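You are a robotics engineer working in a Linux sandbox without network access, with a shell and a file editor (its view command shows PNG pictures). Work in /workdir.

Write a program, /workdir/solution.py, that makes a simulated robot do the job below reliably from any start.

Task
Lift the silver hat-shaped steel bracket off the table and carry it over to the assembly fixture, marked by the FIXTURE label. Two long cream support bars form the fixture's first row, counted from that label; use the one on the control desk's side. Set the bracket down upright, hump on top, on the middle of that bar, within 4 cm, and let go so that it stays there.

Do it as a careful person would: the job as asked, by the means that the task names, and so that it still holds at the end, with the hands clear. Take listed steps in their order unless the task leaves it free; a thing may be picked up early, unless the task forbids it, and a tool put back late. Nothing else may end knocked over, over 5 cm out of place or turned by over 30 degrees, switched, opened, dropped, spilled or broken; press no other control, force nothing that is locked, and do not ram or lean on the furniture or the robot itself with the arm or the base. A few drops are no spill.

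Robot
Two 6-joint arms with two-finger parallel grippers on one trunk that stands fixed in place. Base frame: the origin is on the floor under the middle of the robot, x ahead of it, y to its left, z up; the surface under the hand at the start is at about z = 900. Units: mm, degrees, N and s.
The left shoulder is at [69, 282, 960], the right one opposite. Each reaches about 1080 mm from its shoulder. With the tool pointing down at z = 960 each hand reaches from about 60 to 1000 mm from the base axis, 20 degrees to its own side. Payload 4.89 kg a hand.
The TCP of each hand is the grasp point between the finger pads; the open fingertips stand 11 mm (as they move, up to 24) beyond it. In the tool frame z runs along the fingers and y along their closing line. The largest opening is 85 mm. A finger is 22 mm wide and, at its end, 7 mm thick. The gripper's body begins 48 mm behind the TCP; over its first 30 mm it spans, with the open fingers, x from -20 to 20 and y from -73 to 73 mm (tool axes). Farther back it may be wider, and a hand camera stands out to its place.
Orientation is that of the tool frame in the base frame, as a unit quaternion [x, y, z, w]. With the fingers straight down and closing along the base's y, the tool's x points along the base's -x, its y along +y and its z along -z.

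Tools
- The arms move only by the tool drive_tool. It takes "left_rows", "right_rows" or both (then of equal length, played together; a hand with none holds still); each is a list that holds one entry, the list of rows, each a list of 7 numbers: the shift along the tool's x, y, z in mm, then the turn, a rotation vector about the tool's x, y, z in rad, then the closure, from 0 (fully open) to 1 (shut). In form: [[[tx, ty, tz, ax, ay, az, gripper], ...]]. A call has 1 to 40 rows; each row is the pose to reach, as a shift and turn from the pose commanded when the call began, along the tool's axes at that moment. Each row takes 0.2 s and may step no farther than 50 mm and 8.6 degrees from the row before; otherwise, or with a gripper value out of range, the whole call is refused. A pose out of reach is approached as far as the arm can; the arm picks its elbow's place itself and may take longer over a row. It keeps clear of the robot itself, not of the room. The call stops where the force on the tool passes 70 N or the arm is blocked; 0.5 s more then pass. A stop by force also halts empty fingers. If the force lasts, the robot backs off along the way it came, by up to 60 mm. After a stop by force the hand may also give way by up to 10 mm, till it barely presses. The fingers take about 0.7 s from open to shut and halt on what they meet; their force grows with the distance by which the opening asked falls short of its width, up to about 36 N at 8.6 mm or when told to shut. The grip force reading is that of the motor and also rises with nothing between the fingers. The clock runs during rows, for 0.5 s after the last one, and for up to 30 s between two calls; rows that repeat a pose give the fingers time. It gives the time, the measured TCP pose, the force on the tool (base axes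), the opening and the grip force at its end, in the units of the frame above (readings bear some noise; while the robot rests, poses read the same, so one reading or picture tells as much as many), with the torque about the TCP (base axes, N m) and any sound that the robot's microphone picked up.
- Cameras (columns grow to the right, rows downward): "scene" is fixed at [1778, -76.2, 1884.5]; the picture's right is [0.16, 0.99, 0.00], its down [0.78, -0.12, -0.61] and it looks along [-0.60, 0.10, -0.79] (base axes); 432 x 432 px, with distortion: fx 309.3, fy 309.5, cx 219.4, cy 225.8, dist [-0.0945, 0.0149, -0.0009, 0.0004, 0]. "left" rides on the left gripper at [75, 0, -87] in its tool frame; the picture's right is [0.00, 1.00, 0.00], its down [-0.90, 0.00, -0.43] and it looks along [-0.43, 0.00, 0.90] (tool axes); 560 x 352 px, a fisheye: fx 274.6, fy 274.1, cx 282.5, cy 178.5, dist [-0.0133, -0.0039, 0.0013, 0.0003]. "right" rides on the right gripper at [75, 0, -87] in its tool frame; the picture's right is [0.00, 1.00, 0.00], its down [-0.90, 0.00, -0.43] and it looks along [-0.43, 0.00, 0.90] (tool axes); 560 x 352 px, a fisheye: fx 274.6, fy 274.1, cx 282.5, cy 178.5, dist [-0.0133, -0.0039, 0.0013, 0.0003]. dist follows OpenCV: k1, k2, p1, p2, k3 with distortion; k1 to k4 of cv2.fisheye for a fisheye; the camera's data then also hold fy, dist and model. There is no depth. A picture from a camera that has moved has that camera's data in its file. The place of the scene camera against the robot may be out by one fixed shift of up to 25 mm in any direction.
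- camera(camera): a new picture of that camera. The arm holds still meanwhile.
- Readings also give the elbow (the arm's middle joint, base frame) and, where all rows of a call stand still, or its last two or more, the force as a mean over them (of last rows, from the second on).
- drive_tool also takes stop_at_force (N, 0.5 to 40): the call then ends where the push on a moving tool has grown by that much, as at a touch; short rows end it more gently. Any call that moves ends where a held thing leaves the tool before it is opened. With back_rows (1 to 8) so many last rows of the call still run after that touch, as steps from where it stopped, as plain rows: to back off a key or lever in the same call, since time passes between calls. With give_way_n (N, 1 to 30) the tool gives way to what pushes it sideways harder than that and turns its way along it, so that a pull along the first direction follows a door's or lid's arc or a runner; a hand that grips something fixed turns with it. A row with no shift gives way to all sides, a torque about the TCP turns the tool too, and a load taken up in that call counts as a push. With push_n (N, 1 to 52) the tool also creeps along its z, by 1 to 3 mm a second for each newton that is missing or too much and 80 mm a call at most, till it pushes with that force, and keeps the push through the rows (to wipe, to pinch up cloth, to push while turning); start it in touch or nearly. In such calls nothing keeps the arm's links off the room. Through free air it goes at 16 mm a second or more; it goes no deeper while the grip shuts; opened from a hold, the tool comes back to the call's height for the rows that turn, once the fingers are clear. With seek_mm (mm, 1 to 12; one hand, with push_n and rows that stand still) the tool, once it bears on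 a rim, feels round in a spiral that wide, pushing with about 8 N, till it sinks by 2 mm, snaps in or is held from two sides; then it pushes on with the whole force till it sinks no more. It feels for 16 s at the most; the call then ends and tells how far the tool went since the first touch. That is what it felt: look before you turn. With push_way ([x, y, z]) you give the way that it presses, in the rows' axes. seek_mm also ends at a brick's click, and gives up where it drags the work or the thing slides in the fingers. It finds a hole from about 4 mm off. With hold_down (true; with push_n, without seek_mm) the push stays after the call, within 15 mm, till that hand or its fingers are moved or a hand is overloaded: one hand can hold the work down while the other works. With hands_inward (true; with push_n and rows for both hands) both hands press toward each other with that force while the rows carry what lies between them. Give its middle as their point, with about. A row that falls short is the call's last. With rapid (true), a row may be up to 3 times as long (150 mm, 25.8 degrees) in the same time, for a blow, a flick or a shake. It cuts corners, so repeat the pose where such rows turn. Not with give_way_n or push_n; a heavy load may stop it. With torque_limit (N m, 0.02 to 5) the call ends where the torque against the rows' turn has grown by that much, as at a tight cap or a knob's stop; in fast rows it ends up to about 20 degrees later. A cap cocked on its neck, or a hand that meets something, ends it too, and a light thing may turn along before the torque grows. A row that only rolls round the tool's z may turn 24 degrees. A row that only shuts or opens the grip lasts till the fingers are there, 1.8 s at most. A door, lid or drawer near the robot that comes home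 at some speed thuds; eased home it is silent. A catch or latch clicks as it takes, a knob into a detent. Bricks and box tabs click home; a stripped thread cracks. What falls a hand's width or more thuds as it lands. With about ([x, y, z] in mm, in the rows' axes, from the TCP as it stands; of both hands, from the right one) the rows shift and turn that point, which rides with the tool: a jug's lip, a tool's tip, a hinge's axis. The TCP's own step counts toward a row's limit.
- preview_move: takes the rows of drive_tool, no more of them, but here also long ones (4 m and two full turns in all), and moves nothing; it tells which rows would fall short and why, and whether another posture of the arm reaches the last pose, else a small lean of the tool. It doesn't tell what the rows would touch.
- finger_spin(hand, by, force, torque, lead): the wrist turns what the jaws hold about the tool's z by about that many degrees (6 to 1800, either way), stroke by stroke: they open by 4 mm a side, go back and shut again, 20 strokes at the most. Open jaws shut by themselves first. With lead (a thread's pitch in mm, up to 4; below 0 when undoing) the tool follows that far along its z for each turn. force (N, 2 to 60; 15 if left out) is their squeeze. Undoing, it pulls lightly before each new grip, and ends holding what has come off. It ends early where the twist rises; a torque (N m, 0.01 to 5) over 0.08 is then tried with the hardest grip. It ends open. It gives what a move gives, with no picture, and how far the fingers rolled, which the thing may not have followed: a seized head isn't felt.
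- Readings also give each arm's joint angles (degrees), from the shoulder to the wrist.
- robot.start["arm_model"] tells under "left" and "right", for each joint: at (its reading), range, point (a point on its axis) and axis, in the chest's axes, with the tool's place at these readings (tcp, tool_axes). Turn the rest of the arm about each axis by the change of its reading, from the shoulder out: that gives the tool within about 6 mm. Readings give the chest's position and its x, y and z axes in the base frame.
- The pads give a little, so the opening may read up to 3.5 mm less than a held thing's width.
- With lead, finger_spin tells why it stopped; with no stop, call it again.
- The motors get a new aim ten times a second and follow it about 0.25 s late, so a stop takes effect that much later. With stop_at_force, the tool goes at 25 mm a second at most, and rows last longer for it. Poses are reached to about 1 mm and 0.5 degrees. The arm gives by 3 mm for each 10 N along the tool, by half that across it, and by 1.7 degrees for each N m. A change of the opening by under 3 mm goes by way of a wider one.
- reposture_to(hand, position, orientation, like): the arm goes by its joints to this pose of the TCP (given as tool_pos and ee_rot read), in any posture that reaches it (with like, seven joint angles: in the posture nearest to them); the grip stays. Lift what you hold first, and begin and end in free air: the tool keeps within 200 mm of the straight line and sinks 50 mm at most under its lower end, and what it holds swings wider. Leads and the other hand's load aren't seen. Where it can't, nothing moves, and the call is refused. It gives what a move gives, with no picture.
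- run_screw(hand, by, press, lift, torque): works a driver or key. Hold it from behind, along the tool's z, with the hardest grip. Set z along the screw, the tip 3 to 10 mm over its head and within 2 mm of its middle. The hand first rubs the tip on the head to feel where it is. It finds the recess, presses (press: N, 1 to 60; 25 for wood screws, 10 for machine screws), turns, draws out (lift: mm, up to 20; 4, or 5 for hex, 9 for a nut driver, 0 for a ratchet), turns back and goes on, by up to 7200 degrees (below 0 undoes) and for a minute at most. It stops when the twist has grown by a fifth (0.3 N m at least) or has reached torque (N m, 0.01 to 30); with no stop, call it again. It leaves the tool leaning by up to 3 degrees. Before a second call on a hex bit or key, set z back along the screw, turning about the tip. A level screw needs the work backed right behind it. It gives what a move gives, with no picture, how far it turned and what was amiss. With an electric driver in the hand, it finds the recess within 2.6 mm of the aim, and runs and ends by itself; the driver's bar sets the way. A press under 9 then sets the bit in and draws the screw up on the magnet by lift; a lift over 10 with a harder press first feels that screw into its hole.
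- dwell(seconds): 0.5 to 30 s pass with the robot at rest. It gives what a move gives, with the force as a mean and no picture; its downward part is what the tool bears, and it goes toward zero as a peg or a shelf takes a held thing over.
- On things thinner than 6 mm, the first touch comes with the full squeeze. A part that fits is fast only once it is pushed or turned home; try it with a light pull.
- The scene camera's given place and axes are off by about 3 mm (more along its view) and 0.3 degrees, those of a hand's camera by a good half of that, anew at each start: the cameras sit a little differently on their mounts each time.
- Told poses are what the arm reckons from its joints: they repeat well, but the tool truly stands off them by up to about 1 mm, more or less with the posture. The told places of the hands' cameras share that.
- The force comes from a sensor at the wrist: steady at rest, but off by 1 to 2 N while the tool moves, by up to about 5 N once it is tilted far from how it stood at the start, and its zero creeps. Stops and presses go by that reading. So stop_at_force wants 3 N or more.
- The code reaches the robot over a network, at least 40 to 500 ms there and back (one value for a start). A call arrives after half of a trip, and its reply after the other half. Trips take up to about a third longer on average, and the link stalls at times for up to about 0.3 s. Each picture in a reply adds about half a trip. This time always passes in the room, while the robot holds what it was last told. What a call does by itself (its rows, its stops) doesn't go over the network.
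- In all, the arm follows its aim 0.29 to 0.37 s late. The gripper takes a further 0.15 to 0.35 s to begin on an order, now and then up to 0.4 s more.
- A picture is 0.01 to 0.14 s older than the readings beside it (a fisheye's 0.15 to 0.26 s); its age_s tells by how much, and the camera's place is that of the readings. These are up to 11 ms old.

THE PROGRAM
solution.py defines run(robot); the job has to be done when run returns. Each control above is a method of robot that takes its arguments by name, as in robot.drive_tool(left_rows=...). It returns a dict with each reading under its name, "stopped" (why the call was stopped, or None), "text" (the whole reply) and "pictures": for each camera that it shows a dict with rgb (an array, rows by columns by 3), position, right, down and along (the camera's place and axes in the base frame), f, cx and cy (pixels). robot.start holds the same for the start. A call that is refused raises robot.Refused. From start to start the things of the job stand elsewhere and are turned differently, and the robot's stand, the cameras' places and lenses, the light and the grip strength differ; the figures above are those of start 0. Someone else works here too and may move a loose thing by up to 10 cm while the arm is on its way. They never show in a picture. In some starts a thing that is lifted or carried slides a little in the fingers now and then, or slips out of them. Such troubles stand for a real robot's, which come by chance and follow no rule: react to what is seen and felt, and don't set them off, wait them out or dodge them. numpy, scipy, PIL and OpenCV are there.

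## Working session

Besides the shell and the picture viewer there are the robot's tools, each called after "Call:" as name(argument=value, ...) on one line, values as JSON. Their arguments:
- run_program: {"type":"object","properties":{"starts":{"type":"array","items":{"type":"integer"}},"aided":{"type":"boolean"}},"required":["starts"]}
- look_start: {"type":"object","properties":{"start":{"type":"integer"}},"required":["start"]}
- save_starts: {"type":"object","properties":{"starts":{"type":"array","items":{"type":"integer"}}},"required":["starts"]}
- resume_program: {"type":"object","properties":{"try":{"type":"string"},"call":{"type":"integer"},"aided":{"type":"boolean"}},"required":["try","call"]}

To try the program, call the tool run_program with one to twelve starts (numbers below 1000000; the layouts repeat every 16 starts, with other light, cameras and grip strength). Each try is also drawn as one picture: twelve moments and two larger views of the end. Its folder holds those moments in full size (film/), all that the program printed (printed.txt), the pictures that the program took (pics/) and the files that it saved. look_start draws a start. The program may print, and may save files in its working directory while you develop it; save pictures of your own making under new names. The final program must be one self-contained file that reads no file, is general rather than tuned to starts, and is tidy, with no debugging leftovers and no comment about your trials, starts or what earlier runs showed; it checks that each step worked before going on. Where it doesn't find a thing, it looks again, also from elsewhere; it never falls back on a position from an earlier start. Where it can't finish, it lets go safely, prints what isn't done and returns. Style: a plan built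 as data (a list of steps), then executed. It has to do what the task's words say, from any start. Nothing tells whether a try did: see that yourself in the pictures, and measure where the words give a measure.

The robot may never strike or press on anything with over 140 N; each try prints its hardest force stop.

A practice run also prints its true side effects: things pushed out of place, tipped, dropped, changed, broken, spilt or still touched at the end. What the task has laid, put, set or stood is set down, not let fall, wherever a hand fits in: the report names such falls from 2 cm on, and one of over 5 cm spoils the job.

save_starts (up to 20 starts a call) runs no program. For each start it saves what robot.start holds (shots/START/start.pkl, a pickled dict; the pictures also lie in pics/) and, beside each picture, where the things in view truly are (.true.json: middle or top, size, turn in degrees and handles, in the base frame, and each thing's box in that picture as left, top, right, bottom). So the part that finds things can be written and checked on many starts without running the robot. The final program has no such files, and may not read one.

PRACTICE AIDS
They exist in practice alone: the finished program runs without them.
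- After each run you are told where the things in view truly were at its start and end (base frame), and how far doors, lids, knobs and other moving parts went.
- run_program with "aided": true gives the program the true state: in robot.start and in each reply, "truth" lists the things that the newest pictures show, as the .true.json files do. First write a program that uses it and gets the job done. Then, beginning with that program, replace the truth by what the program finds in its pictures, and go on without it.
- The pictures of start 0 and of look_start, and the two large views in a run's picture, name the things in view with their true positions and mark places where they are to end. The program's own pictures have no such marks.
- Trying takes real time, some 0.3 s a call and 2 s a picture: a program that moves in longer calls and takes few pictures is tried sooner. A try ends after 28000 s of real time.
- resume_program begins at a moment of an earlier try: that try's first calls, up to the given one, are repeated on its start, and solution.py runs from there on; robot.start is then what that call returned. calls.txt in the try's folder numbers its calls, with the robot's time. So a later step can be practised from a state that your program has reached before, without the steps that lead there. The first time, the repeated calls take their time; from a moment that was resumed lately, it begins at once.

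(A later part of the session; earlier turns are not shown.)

View /workdir/m_scene.png

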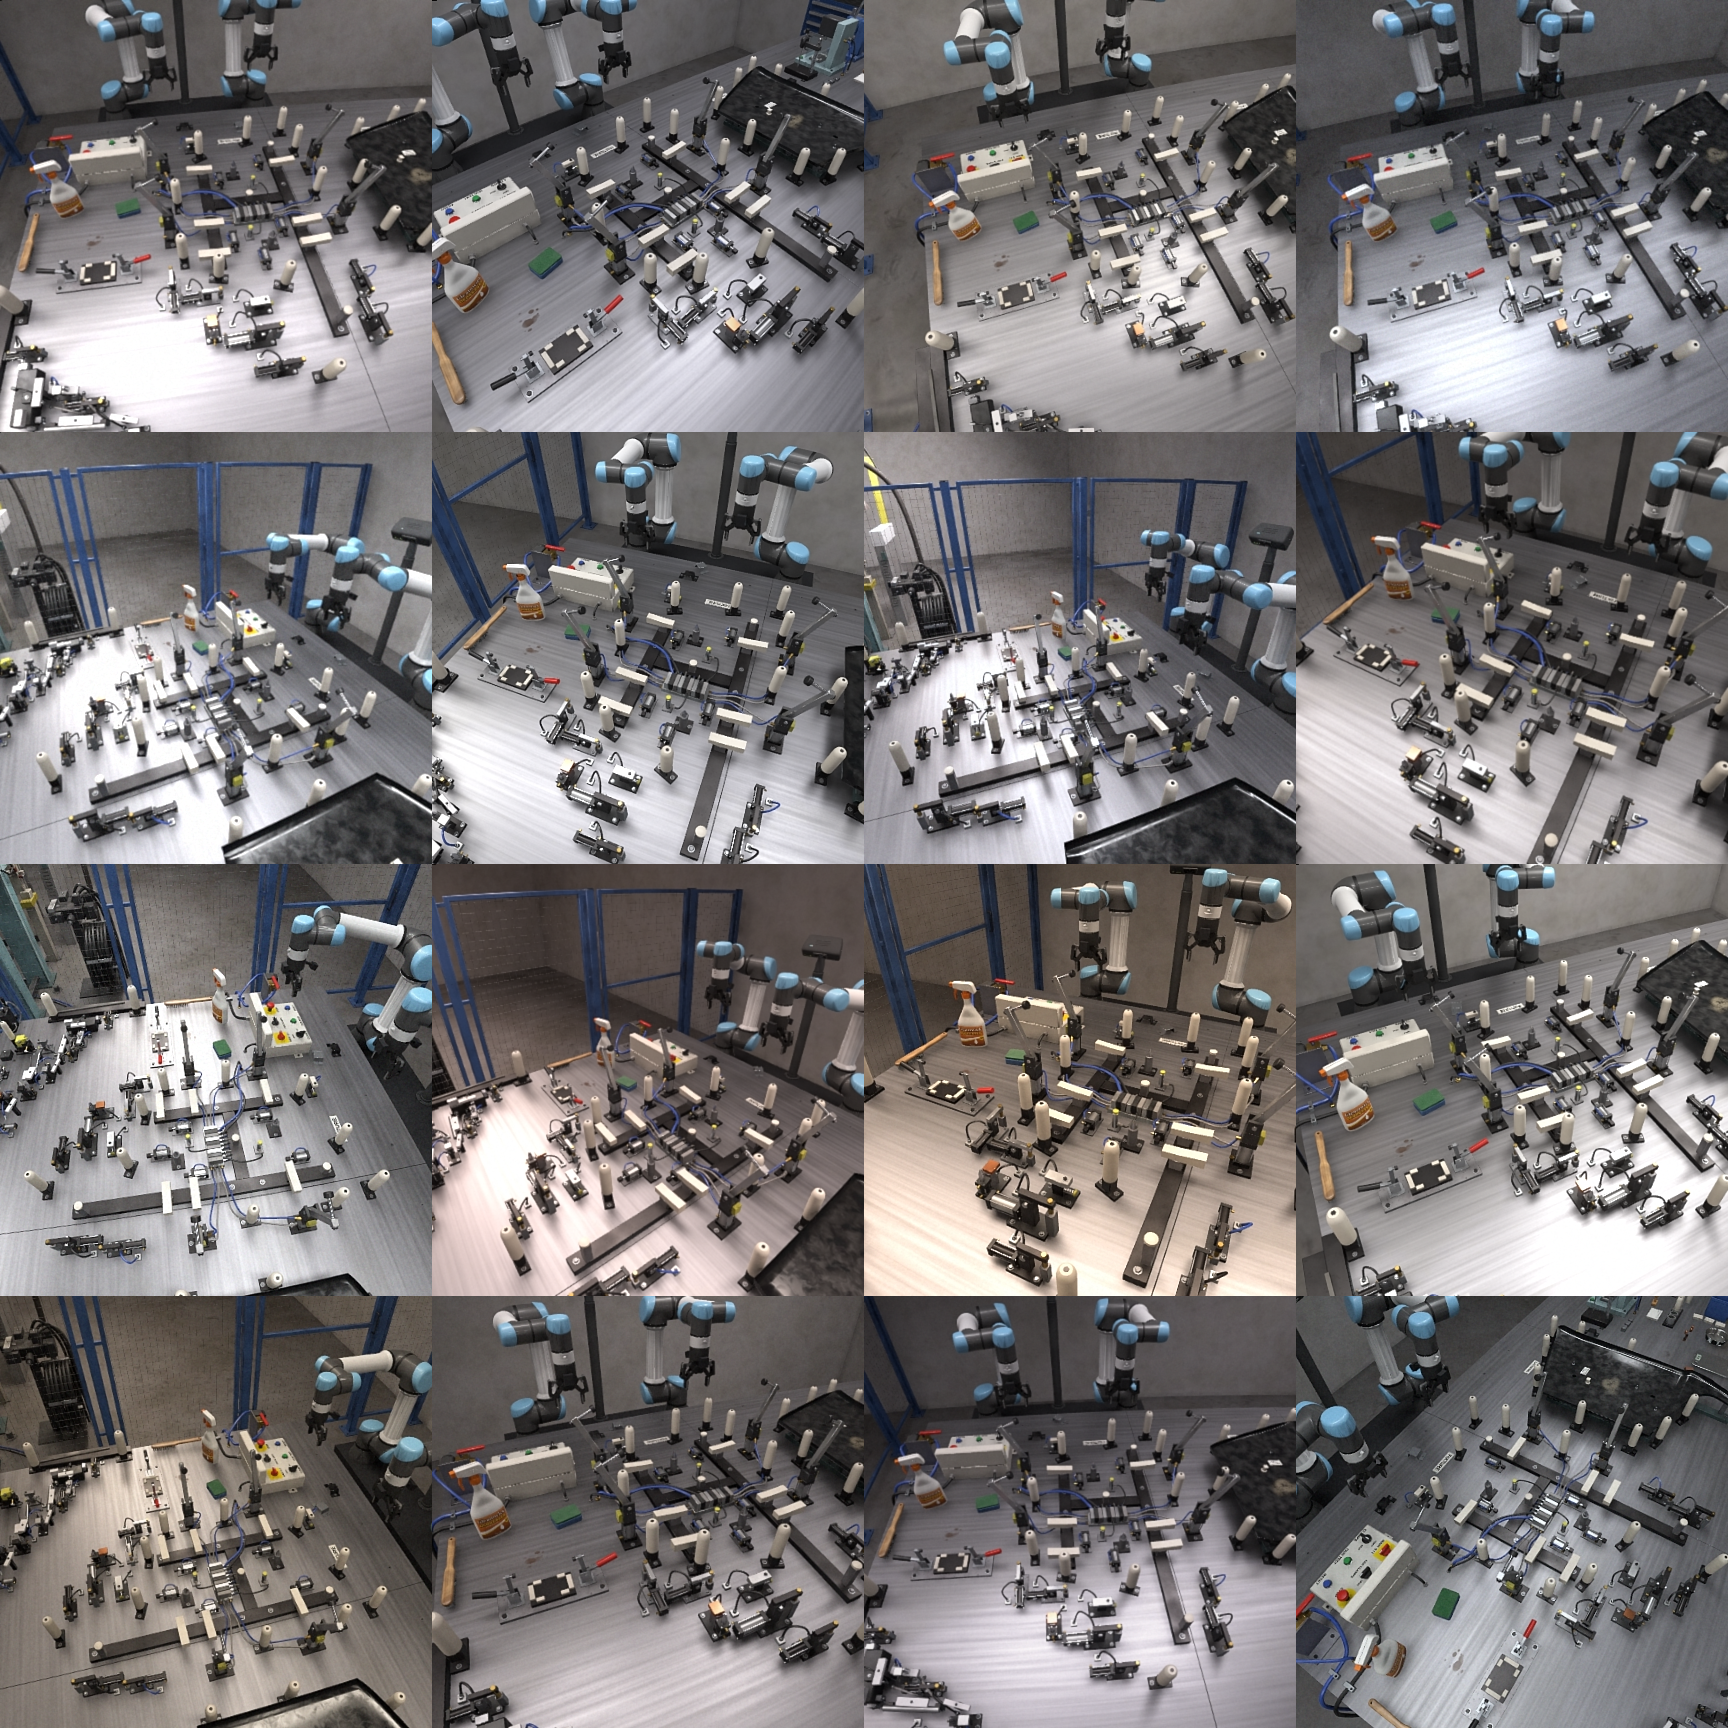

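View /workdir/m_left.png

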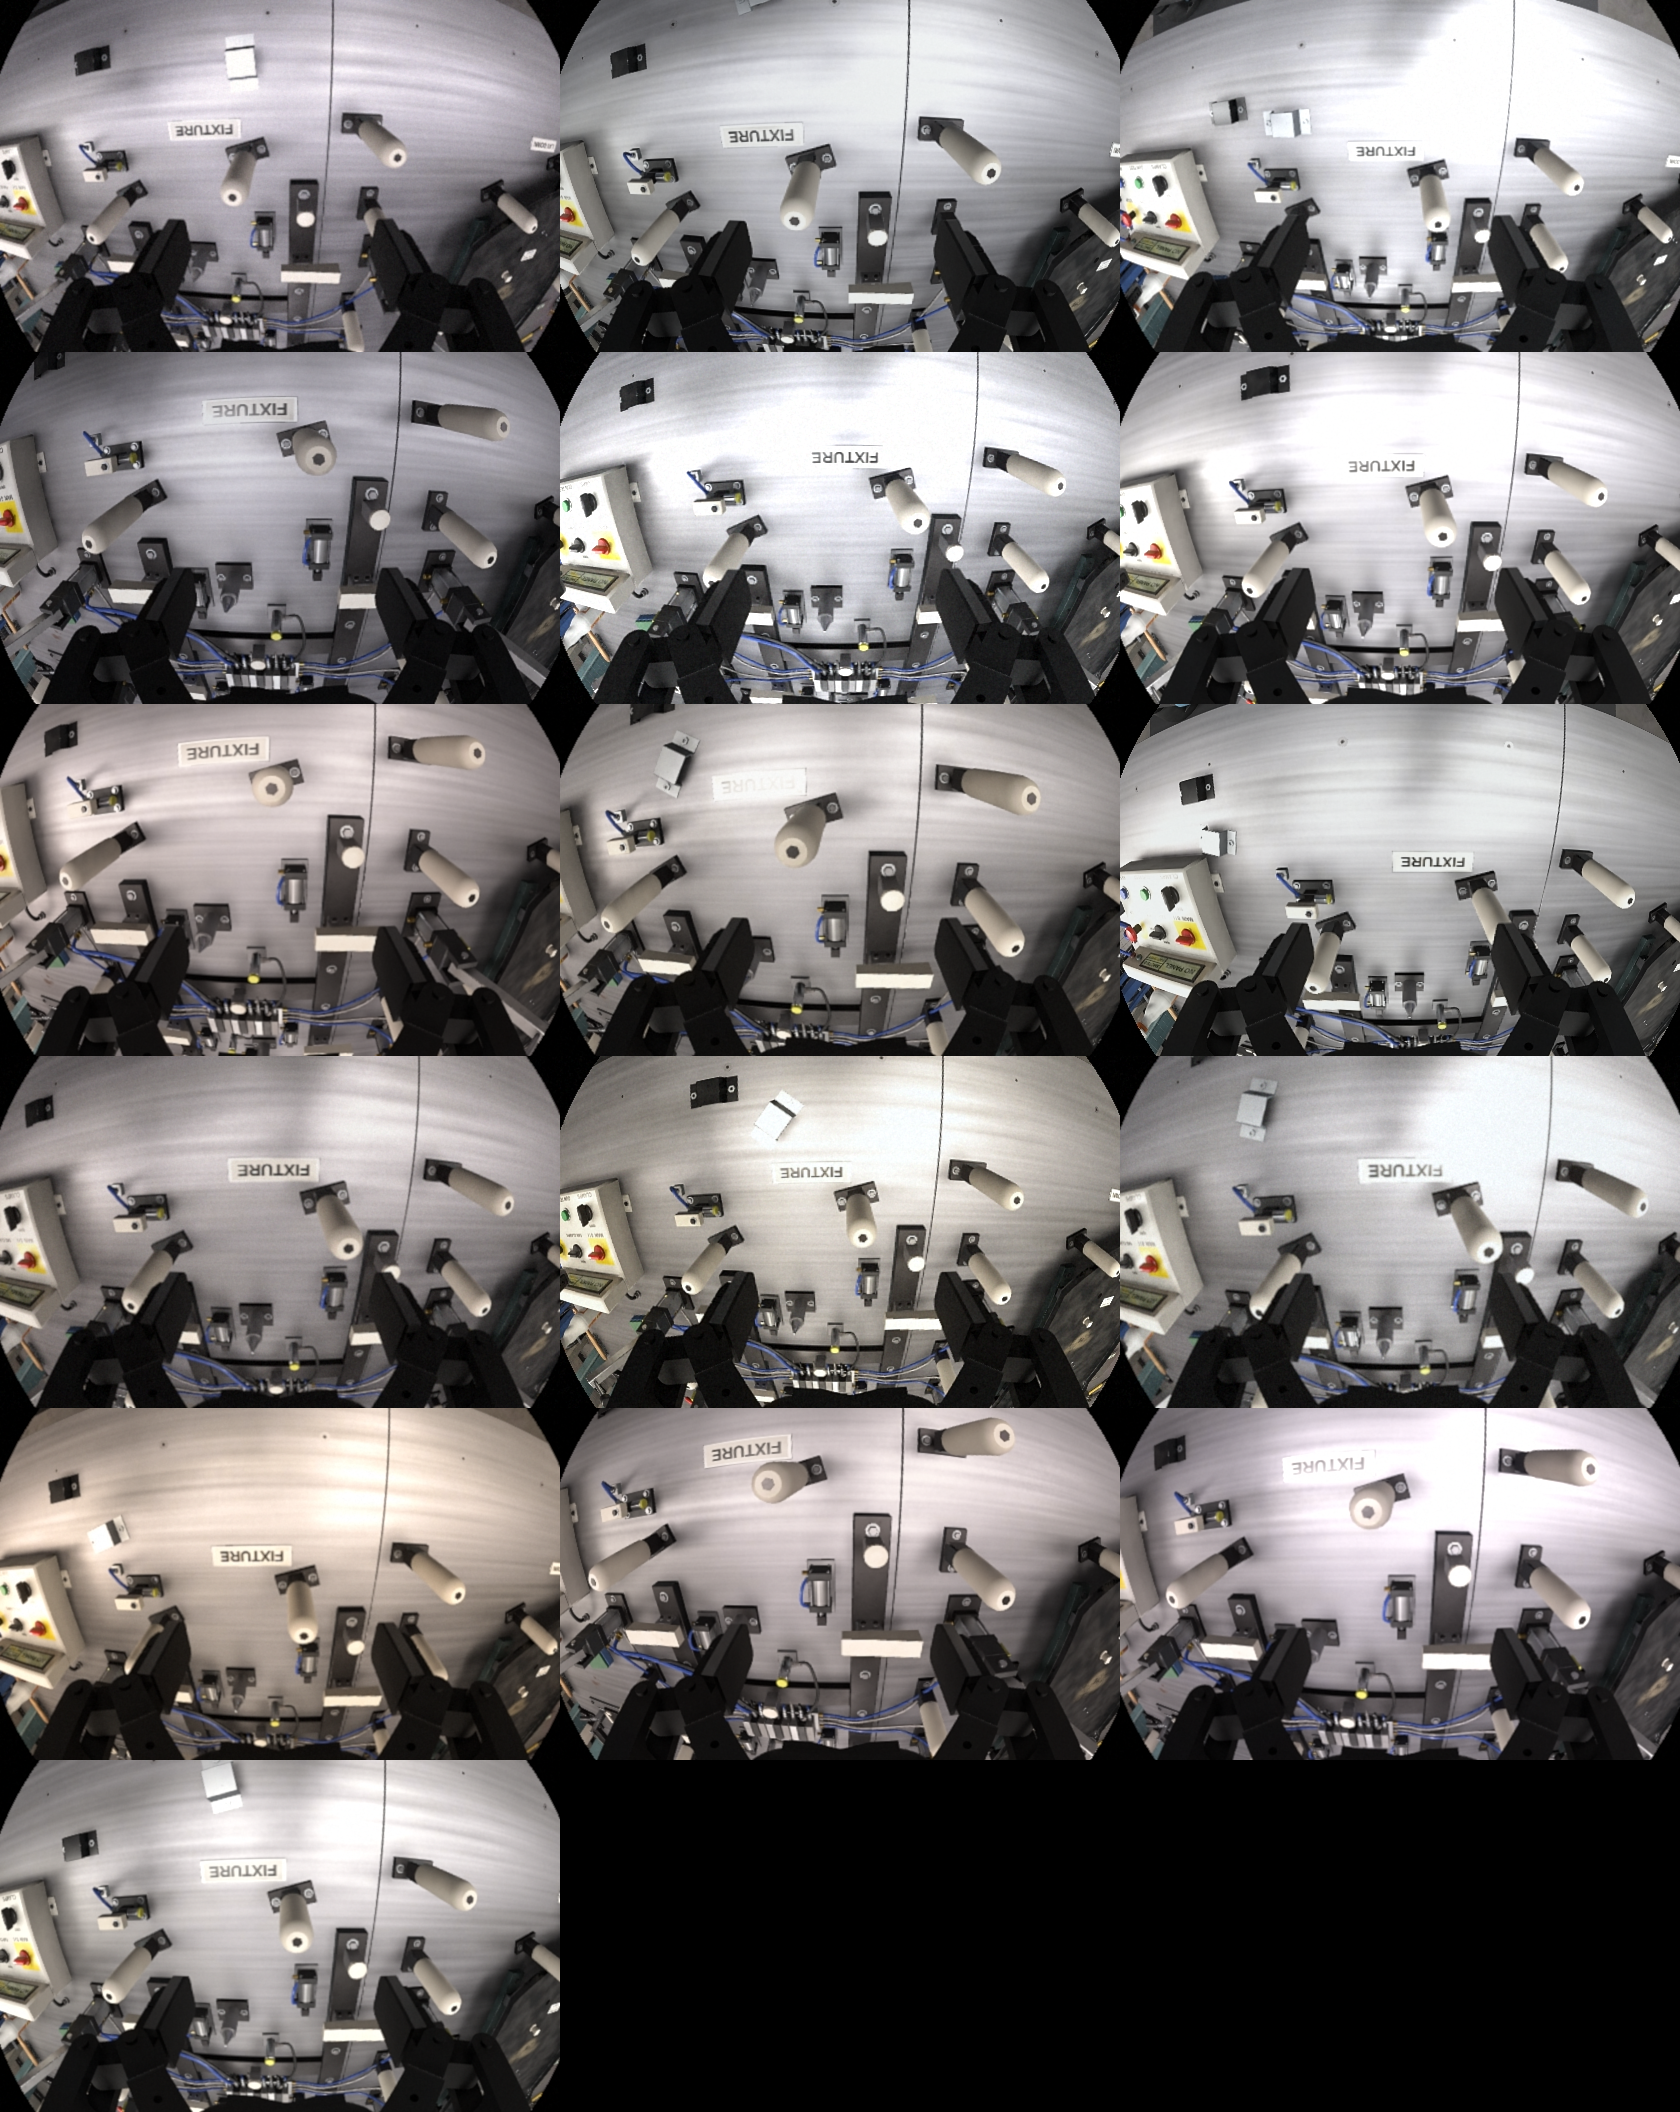

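View /workdir/m_right.png

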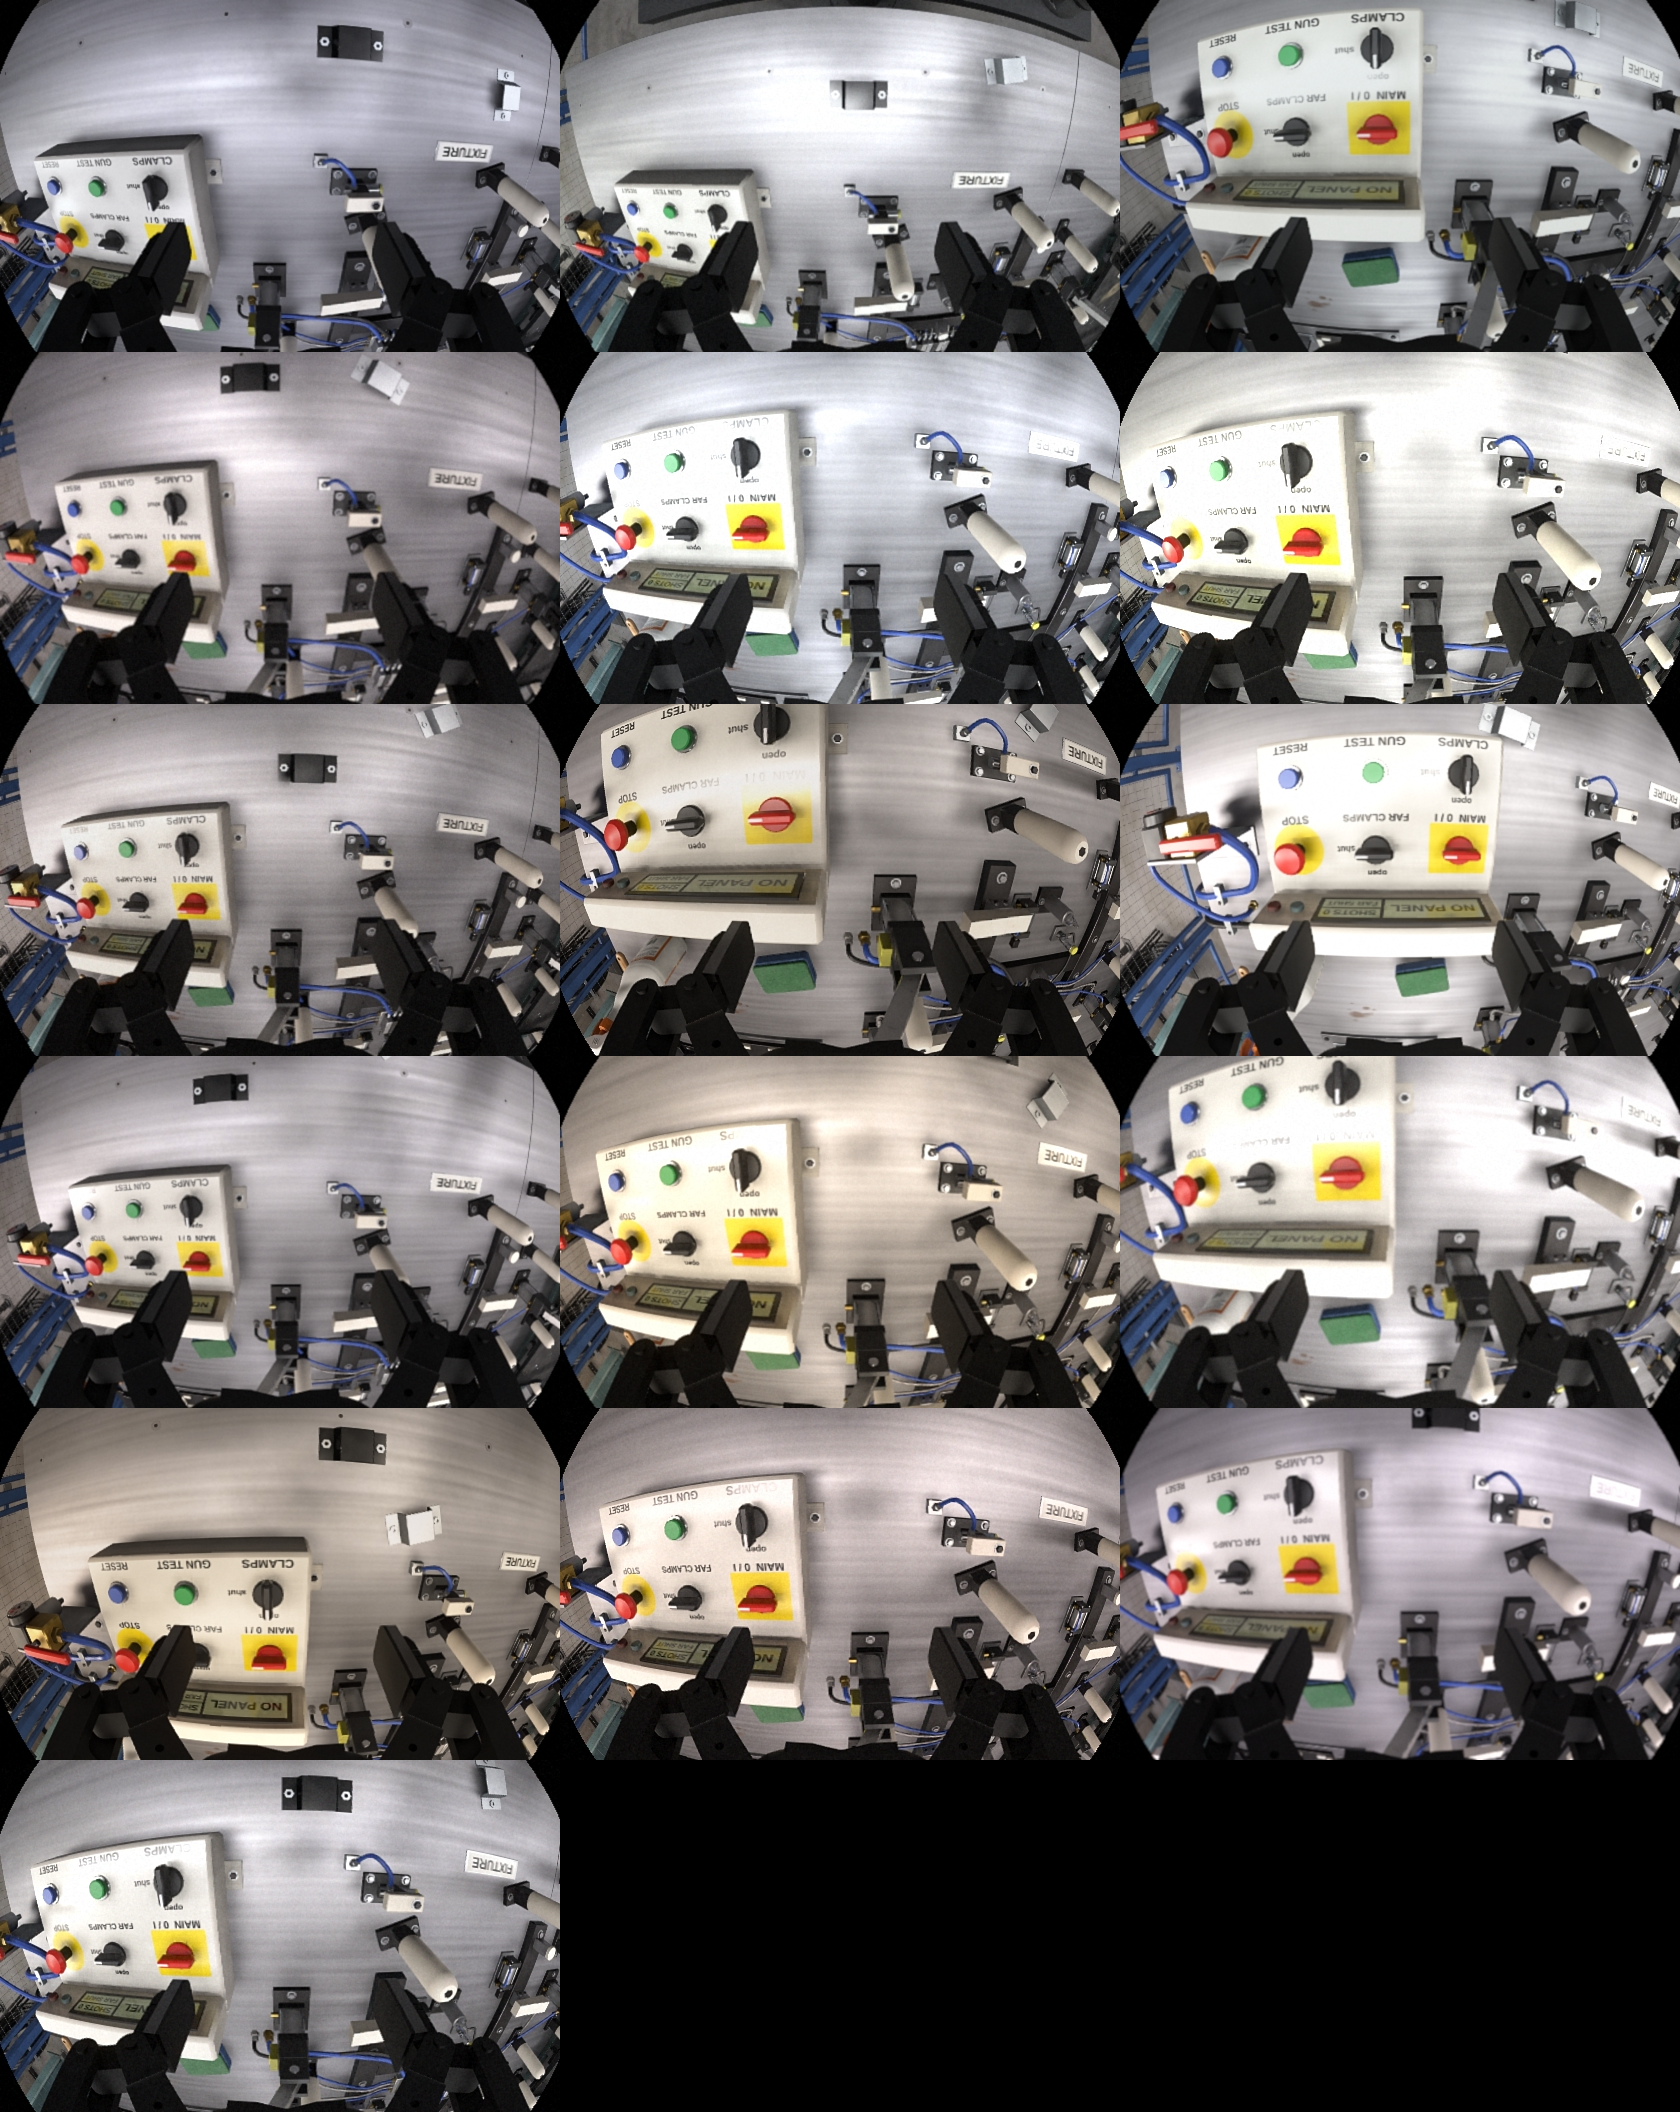

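```bash
cd /workdir; cat > solution.py <<'E'
import numpy as np, pickle, time
from scipy.spatial.transform import Rotation as Rot
DOWN=np.diag([-1.,1,-1])
def ori(yaw,lean=0): return Rot.from_euler('z',yaw,degrees=True).as_matrix()@Rot.from_euler('y',lean,degrees=True).as_matrix()@DOWN
def run(robot):
    st=dict(robot.start); log=[]
    def upd(r):
        st.update(r); return r
    def rows(h,p,R,g,n=None):
        p0=np.array(st[h+'_tool_pos']);R0=Rot.from_quat(st[h+'_ee_rot']).as_matrix()
        d=R0.T@(np.array(p)-p0); w=Rot.from_matrix(R0.T@R).as_rotvec()
        m=int(max(1,np.ceil(np.linalg.norm(d)/40),np.ceil(np.degrees(np.linalg.norm(w))/8)))
        n=n or m
        return [[*(d*(i/n)),*(w*(i/n)),g] for i in range(1,n+1)],m
    def go(h,p,R,g=0,**k):
        r=upd(robot.drive_tool(**{h+'_rows':[rows(h,p,R,g)[0]]},**k))
        print(h,p,'->',r[h+'_tool_pos'],r['stopped'],list(r.get('pictures',{})),r['clock'])
        return r
    def pic(h,tag):
        robot.dwell(seconds=0.5)
        r=upd(robot.camera(camera=h)); log.append((tag,h,r['pictures'][h],{k:v for k,v in r.items() if k!='pictures'}))
    print(robot.start['truth'])
    r=go('left',[300,300,1220],ori(0)); print(r['text']); print(r.keys())
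    pic('left','survey')
    go('right',[300,-200,1220],ori(0)); pic('right','survey')
    print(st['text'])
    go('left',[400,250,1100],ori(0)); pic('left','b')
    go('left',[400,250,1030],ori(0)); pic('left','b')
    go('left',[400,250,1000],ori(-45)); pic('left','b')
    go('left',[400,250,1000],ori(-85)); pic('left','b')
    go('left',[400,250,960],ori(-85)); pic('left','b')
    go('left',[400,250,1200],ori(0))
    go('left',[350,450,1220],ori(0)); pic('left','x')
    for p in [[450,-100,1200],[550,-100,1200],[550,10,1200],[650,10,1200],[720,10,1170],[720,60,1150]]:
        go('right',p,ori(0)); pic('right','bar')
    print(robot.preview_move(right_rows=[rows('right',[775,10,1150],ori(0),0)[0]])['text'])
    print(robot.preview_move(right_rows=[rows('right',[875,60,1150],ori(0),0)[0]]))
    go('right',[500,-100,1220],ori(0))
    go('right',[350,-400,1220],ori(0)); pic('right','x')
    for p in [[450,200,1220],[600,150,1200],[700,100,1170],[760,10,1130]]:
        go('left',p,ori(0)); pic('left','bar')
    pickle.dump(log,open('log.pkl','wb'))
E
```

```text
(no output)
```

Call:
run_program(starts=[0], aided=true)

```text
start 0: the program ran to its end; ended at 74 s after 61 calls; force stops 0; side effects: bracket was dragged, not carried; picture: runs/002_start0/film.png
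truly, at the start (base frame, mm): silver hat bracket middle [400.0, 250.0, 911.0], turned 5.0 degrees; assembly fixture top [1070.0, 180.0, 970.0], turned -90.0 degrees; fixture clamp switch middle [533.0, -290.0, 988.0], turned to 0.0 degrees (shut 0.0, open 90.0); black hat bracket middle [360.0, -37.0, 911.0], turned -90.0 degrees; main switch middle [625.0, -290.0, 988.0], turned to 90.0 degrees (shut 0.0, open 90.0); front right clamp arm middle [770.0, -182.0, 1136.0], turned to 115.0 degrees (shut 0.0, open 115.0); gun test button middle [533.0, -390.0, 983.0], slid to -0.0 (shut 0.0, open 4.0); far clamp switch middle [625.0, -390.0, 988.0], turned to 90.0 degrees (shut 0.0, open 90.0); front left clamp arm middle [770.0, 542.0, 1136.0], turned to 115.0 degrees (shut 0.0, open 115.0); reset button middle [533.0, -490.0, 983.0], slid to -0.0 (shut 0.0, open 4.0); emergency stop button middle [625.0, -490.0, 1001.0], slid to 0.0 (shut 0.0, open 8.0)
truly, at the end (base frame, mm): silver hat bracket middle [306.0, 245.0, 911.0], turned 10.0 degrees; assembly fixture top [1070.0, 180.0, 970.0], turned -90.0 degrees; front right clamp arm middle [770.0, -182.0, 1136.0], turned to 115.0 degrees (shut 0.0, open 115.0); gun test button middle [533.0, -390.0, 983.0], slid to -0.0 (shut 0.0, open 4.0); reset button middle [533.0, -490.0, 983.0], slid to -0.0 (shut 0.0, open 4.0); fixture clamp switch middle [533.0, -290.0, 988.0], turned to 0.0 degrees (shut 0.0, open 90.0); air valve lever middle [580.0, -591.0, 1069.0], turned to 90.0 degrees (shut 0.0, open 90.0); main switch middle [625.0, -290.0, 988.0], turned to 90.0 degrees (shut 0.0, open 90.0); far clamp switch middle [625.0, -390.0, 988.0], turned to 90.0 degrees (shut 0.0, open 90.0); emergency stop button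 middle [625.0, -490.0, 1001.0], slid to 0.0 (shut 0.0, open 8.0); middle right clamp arm middle [1070.0, -182.0, 1136.0], turned to 115.0 degrees (shut 0.0, open 115.0); sponge middle [900.0, -320.0, 916.0]
truly, parts that move: fixture clamp switch turns from 0 (shut) to 90 (open) degrees: 0 at the start, 0 to 0 on the way, 0 at the end; main switch turns from 0 (shut) to 90 (open) degrees: 90 at the start, 90 to 90 on the way, 90 at the end; front right clamp arm turns from 0 (shut) to 115 (open) degrees: 115 at the start, 115 to 115 on the way, 115 at the end; gun test button slides from 0 (shut) to 4 (open) mm: -0 at the start, -0 to -0 on the way, -0 at the end; far clamp switch turns from 0 (shut) to 90 (open) degrees: 90 at the start, 90 to 90 on the way, 90 at the end; front left clamp arm turns from 0 (shut) to 115 (open) degrees: 115 at the start, 115 to 115 on the way, 115 at the end; reset button slides from 0 (shut) to 4 (open) mm: -0 at the start, -0 to -0 on the way, -0 at the end; emergency stop button slides from 0 (shut) to 8 (open) mm: 0 at the start, 0 to 0 on the way, 0 at the end
] 46.8
right [720, 60, 1150] -> [718.6, 34.2, 1159.9] None [] 49.9
right hand would fall short: row 1, 2 (row 1: joint 3 at its end (1 is at the shoulder); short by 22.0 mm and 1.0 degrees; no clear posture reaches the last pose from here; it does with the tool turned by [21.0, -21.0, 0.0] degrees about the base axes)
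{'stopped': None, 'text': 'right hand would fall short: row 1, 2, 3, 4 (row 1: joint 3 at its end (1 is at the shoulder); short by 38.0 mm and 0.0 degrees; no clear posture reaches the last pose from here)', 'right hand would fall short': 'row 1, 2, 3, 4 (row 1: joint 3 at its end (1 is at the shoulder); short by 38.0 mm and 0.0 degrees; no clear posture reaches the last pose from here)', 'truth': [{'name': 'silver hat bracket', 'centre': [306.0, 245.0, 911.0], 'size': [90.0, 44.0, 22.0], 'yaw': 10.0, 'tilt': 0, 'foot_top_z': [900.0, 922.0]}, {'name': 'assembly fixture', 'top': [1070.0, 180.0, 970.0], 'size': [550.0, 1110.0], 'yaw': -90.0}, {'name': 'front right clamp arm', 'centre': [770.0, -182.0, 1136.0], 'moves': 'turns', 'axis': [1.0, 0.0, 0.0], 'pivot': [770.0, -150.0, 1048.0], 'now': 115.0, 'shut_open': [0.0, 115.0]}, {'name': 'main switch', 'centre': [625.0, -290.0, 988.0], 'handles': [[625.0, -290.0, 995.0]], 'moves': 'turns', 'axis': [0.0, 0.0, -1.0], 'pivot': [625.0, -290.0, 976.0], 'now': 90.0, 'shut_open': [0.0, 90.0]}, {'name': 'fixture clamp switch', 'centre': [533.0, -290.0, 988.0], 'handles': [[533.0, -290.0, 995.0]], 'moves': 'turns', 'axis': [0.0, 0.0, -1.0], 'pivot': [533.0, -290.0, 976.0], 'now': 0.0, 'shut_open': [0.0, 90.0]}, {'name': 'middle right clamp arm', 'centre': [1070.0, -182.0, 1136.0], 'moves': 'turns', 'axis': [1.0, 0.0, 0.0], 'pivot': [1070.0, -150.0, 1048.0], 'now': 115.0, 'shut_open': [0.0, 115.0]}, {'name': 'front left clamp arm', 'centre': [770.0, 542.0, 1136.0], 'moves': 'turns', 'axis': [-1.0, 0.0, 0.0], 'pivot': [770.0, 510.0, 1048.0], 'now': 115.0, 'shut_open': [0.0, 115.0]}, {'name': 'black hat bracket', 'centre': [360.0, -37.0, 911.0], 'size': [90.0, 44.0, 22.0], 'yaw': -90.0, 'tilt': 0, 'foot_top_z': [900.0, 922.0]}], 'pictures':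 {}}
right [500, -100, 1220] -> [500.5, -100.6, 1219.7] None [] 54.7
right [350, -400, 1220] -> [350.8, -399.9, 1220.4] None [] 57.5
left [450, 200, 1220] -> [449.9, 199.8, 1218.8] None [] 61.6
left [600, 150, 1200] -> [600.4, 149.8, 1200.3] None [] 65.1
left [700, 100, 1170] -> [699.2, 100.3, 1170.5] None [] 68.4
left [760, 10, 1130] -> [760.0, 10.1, 1130.3] None [] 71.7
```

```bash
cd /workdir; ls runs/002_start0 runs/002_start0/pics; cut -c1-300 runs/002_start0/printed.txt | head -90; cat runs/002_start0/calls.txt | cut -c1-200 | head -30
```

```text
runs/002_start0:
calls.txt
film
film.png
log.pkl
pics
printed.txt
solution.py

runs/002_start0/pics:
000_left.json
000_left.png
000_right.json
000_right.png
000_scene.json
000_scene.png
003_left.json
003_left.png
007_right.json
007_right.png
011_left.json
011_left.png
014_left.json
014_left.png
018_left.json
018_left.png
021_left.json
021_left.png
025_left.json
025_left.png
030_left.json
030_left.png
034_right.json
034_right.png
037_right.json
037_right.png
041_right.json
041_right.png
044_right.json
044_right.png
048_right.json
048_right.png
051_right.json
051_right.png
059_right.json
059_right.png
063_left.json
063_left.png
066_left.json
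066_left.png
070_left.json
070_left.png
073_left.json
073_left.png
[{'name': 'silver hat bracket', 'centre': [400.0, 250.0, 911.0], 'size': [90.0, 44.0, 22.0], 'yaw': 5.0, 'tilt': 0, 'foot_top_z': [900.0, 922.0]}, {'name': 'assembly fixture', 'top': [1070.0, 180.0, 970.0], 'size': [550.0, 1110.0], 'yaw': -90.0}, {'name': 'fixture clamp switch', 'centre': [533.0, -2
left [300, 300, 1220] -> [299.7, 300.1, 1220.0] None [] 1.9
clock: 1.9
left_tool_pos: [299.7, 300.1, 1220.0]
left_ee_rot: [-0.001, 1.0, 0.0, 0.002]
left_wrist_force: [0.8, 0.6, -0.6]
left_ft_torque: [-0.08, 0.1, 0.0]
left_finger_gap: 85.2
left_grasp_force: 0.1
left_joint angles: [-3.4, -33.1, 0.0, 101.3, 68.3, 90.0, -3.4]
left_elbow: [-172.2, 399.0, 1316.0]
right_tool_pos: [456.7, -127.8, 1182.8]
right_ee_rot: [0.001, 1.0, -0.001, -0.001]
right_wrist_force: [-0.1, 0.2, -1.3]
right_ft_torque: [0.01, 0.0, 0.0]
right_finger_gap: 85.2
right_grasp_force: 0.1
right_joint angles: [20.6, -2.0, 0.0, 86.2, 84.0, 90.0, 20.7]
right_elbow: [43.1, -419.1, 1384.7]
left joints allow a turn about the tool's z of: [170.0, -170.0]
chest position: [-0.1, 0.1, 960.0]
chest axes: [[1.0, 0.0001, 0.0001], [-0.0001, 1.0, 0.0], [-0.0001, 0.0, 1.0]]
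dict_keys(['stopped', 'text', 'clock', 'left_tool_pos', 'left_ee_rot', 'left_wrist_force', 'left_ft_torque', 'left_finger_gap', 'left_grasp_force', 'left_joint angles', 'left_elbow', 'right_tool_pos', 'right_ee_rot', 'right_wrist_force', 'right_ft_torque', 'right_finger_gap', 'right_grasp_force', 'r
right [300, -200, 1220] -> [300.3, -200.5, 1219.7] None [] 5.5
taken
left [400, 250, 1100] -> [400.1, 250.1, 1100.4] None [] 9.2
left [400, 250, 1030] -> [400.6, 249.9, 1030.4] None [] 12.4
left [400, 250, 1000] -> [399.9, 250.2, 999.7] None [] 16.3
left [400, 250, 1000] -> [399.8, 250.1, 999.7] None [] 20.0
left [400, 250, 960] -> [399.6, 249.5, 960.4] None [] 22.9
left [400, 250, 1200] -> [400.9, 250.7, 1200.0] None [] 27.8
left [350, 450, 1220] -> [349.1, 449.5, 1220.0] None [] 30.0
right [450, -100, 1200] -> [450.3, -98.7, 1200.1] None [] 33.6
right [550, -100, 1200] -> [550.3, -100.6, 1200.4] None [] 37.0
right [550, 10, 1200] -> [550.1, 10.5, 1199.5] None [] 40.3
right [650, 10, 1200] -> [649.8, 9.9, 1200.2] None [] 43.6
right [720, 10, 1170] -> [720.1, 9.2, 1170.8] None [] 46.8
right [720, 60, 1150] -> [718.6, 34.2, 1159.9] None [] 49.9
right hand would fall short: row 1, 2 (row 1: joint 3 at its end (1 is at the shoulder); short by 22.0 mm and 1.0 degrees; no clear posture reaches the last pose from here; it does with the tool turned by [21.0, -21.0, 0.0] degrees about the base axes)
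{'stopped': None, 'text': 'right hand would fall short: row 1, 2, 3, 4 (row 1: joint 3 at its end (1 is at the shoulder); short by 38.0 mm and 0.0 degrees; no clear posture reaches the last pose from here)', 'right hand would fall short': 'row 1, 2, 3, 4 (row 1: joint 3 at its end (1 is at the shoul
right [500, -100, 1220] -> [500.5, -100.6, 1219.7] None [] 54.7
right [350, -400, 1220] -> [350.8, -399.9, 1220.4] None [] 57.5
left [450, 200, 1220] -> [449.9, 199.8, 1218.8] None [] 61.6
left [600, 150, 1200] -> [600.4, 149.8, 1200.3] None [] 65.1
left [700, 100, 1170] -> [699.2, 100.3, 1170.5] None [] 68.4
left [760, 10, 1130] -> [760.0, 10.1, 1130.3] None [] 71.7
1 1.9 s drive_tool
2 3.1 s dwell
3 3.4 s camera
4 5.5 s drive_tool
5 6.8 s dwell
6 7.1 s camera
7 9.2 s drive_tool
8 10.6 s dwell
9 10.8 s camera
10 12.4 s drive_tool
11 13.6 s dwell
12 13.9 s camera
13 16.3 s drive_tool
14 17.5 s dwell
15 17.8 s camera
16 20.0 s drive_tool
17 21.2 s dwell
18 21.5 s camera
19 22.9 s drive_tool
20 24.2 s dwell
21 24.5 s camera
22 27.8 s drive_tool
23 30.0 s drive_tool
24 31.2 s dwell
25 31.5 s camera
26 33.6 s drive_tool
27 35.0 s dwell
28 35.2 s camera
29 37.0 s drive_tool
30 38.2 s dwell
```

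View /workdir/runs/002_start0/film.png

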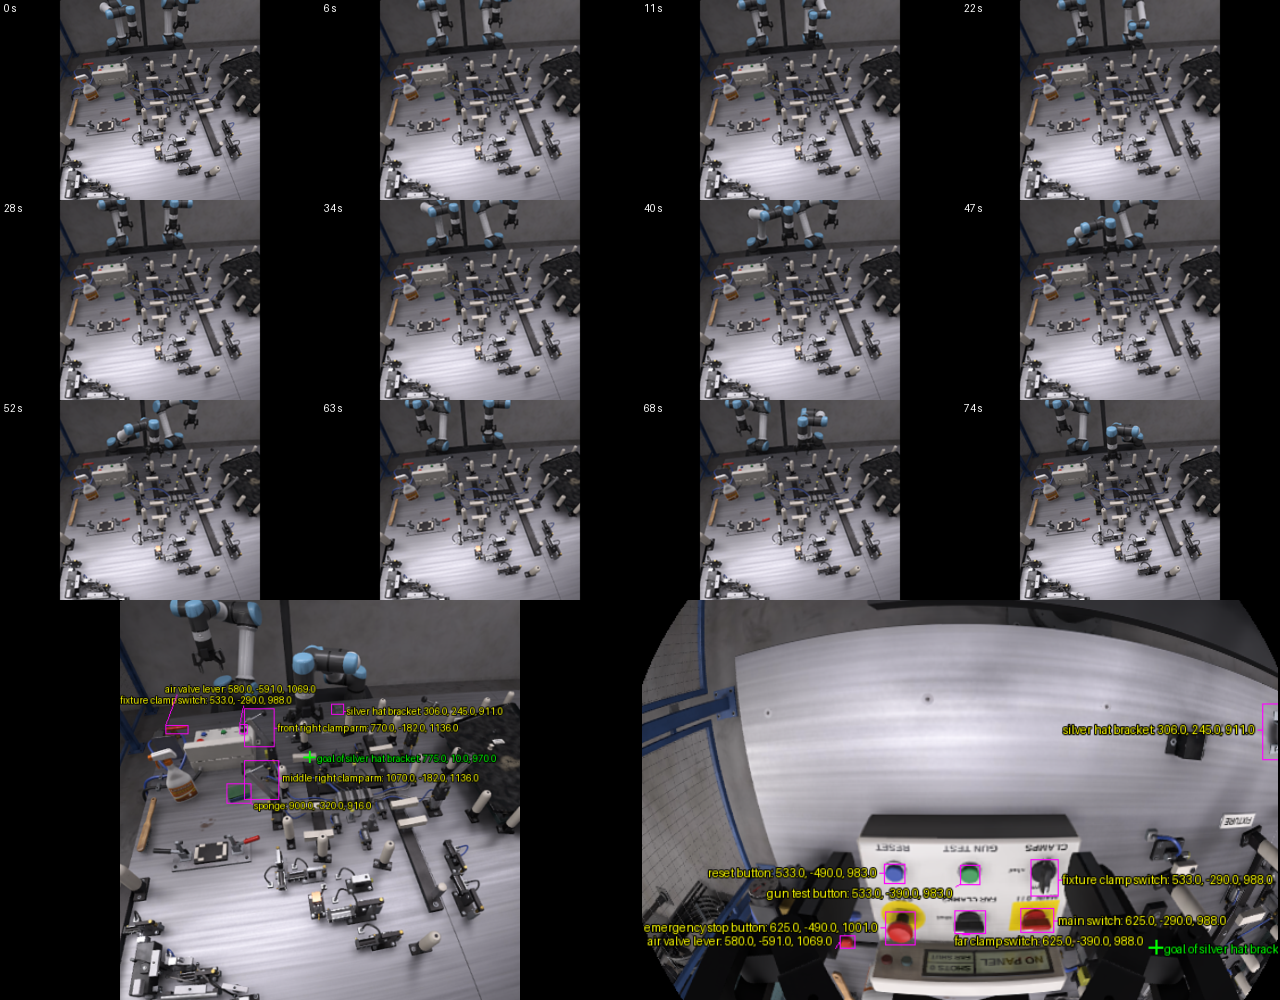

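```bash
cd /workdir; cat > mont.py <<'E'
import sys,glob
from PIL import Image,ImageDraw
def mont(files,out,n=3,scale=1):
    ims=[Image.open(f).convert('RGB') for f in files]
    w=int(max(i.width for i in ims)*scale);h=int(max(i.height for i in ims)*scale)
    M=Image.new('RGB',(w*n,h*((len(ims)+n-1)//n)))
    for k,(f,i) in enumerate(zip(files,ims)):
        i=i.resize((int(i.width*scale),int(i.height*scale)),Image.LANCZOS)
        ImageDraw.Draw(i).text((3,3),'/'.join(f.split('/')[-3:]),fill=(255,255,0))
        M.paste(i,((k%n)*w,(k//n)*h))
    M.save(out)
if __name__=='__main__':
    mont(sys.argv[3:],sys.argv[1],int(sys.argv[2]))
E
P=runs/002_start0/pics; python3 mont.py a.png 3 $P/003_left.png $P/007_right.png $P/011_left.png $P/014_left.png $P/018_left.png $P/021_left.png $P/025_left.png $P/030_left.png $P/059_right.png;  python3 mont.py b.png 3 $P/03[47]_right.png $P/04*_right.png $P/051_right.png $P/06*left.png $P/07*left.png
```

```text
(no output)
```

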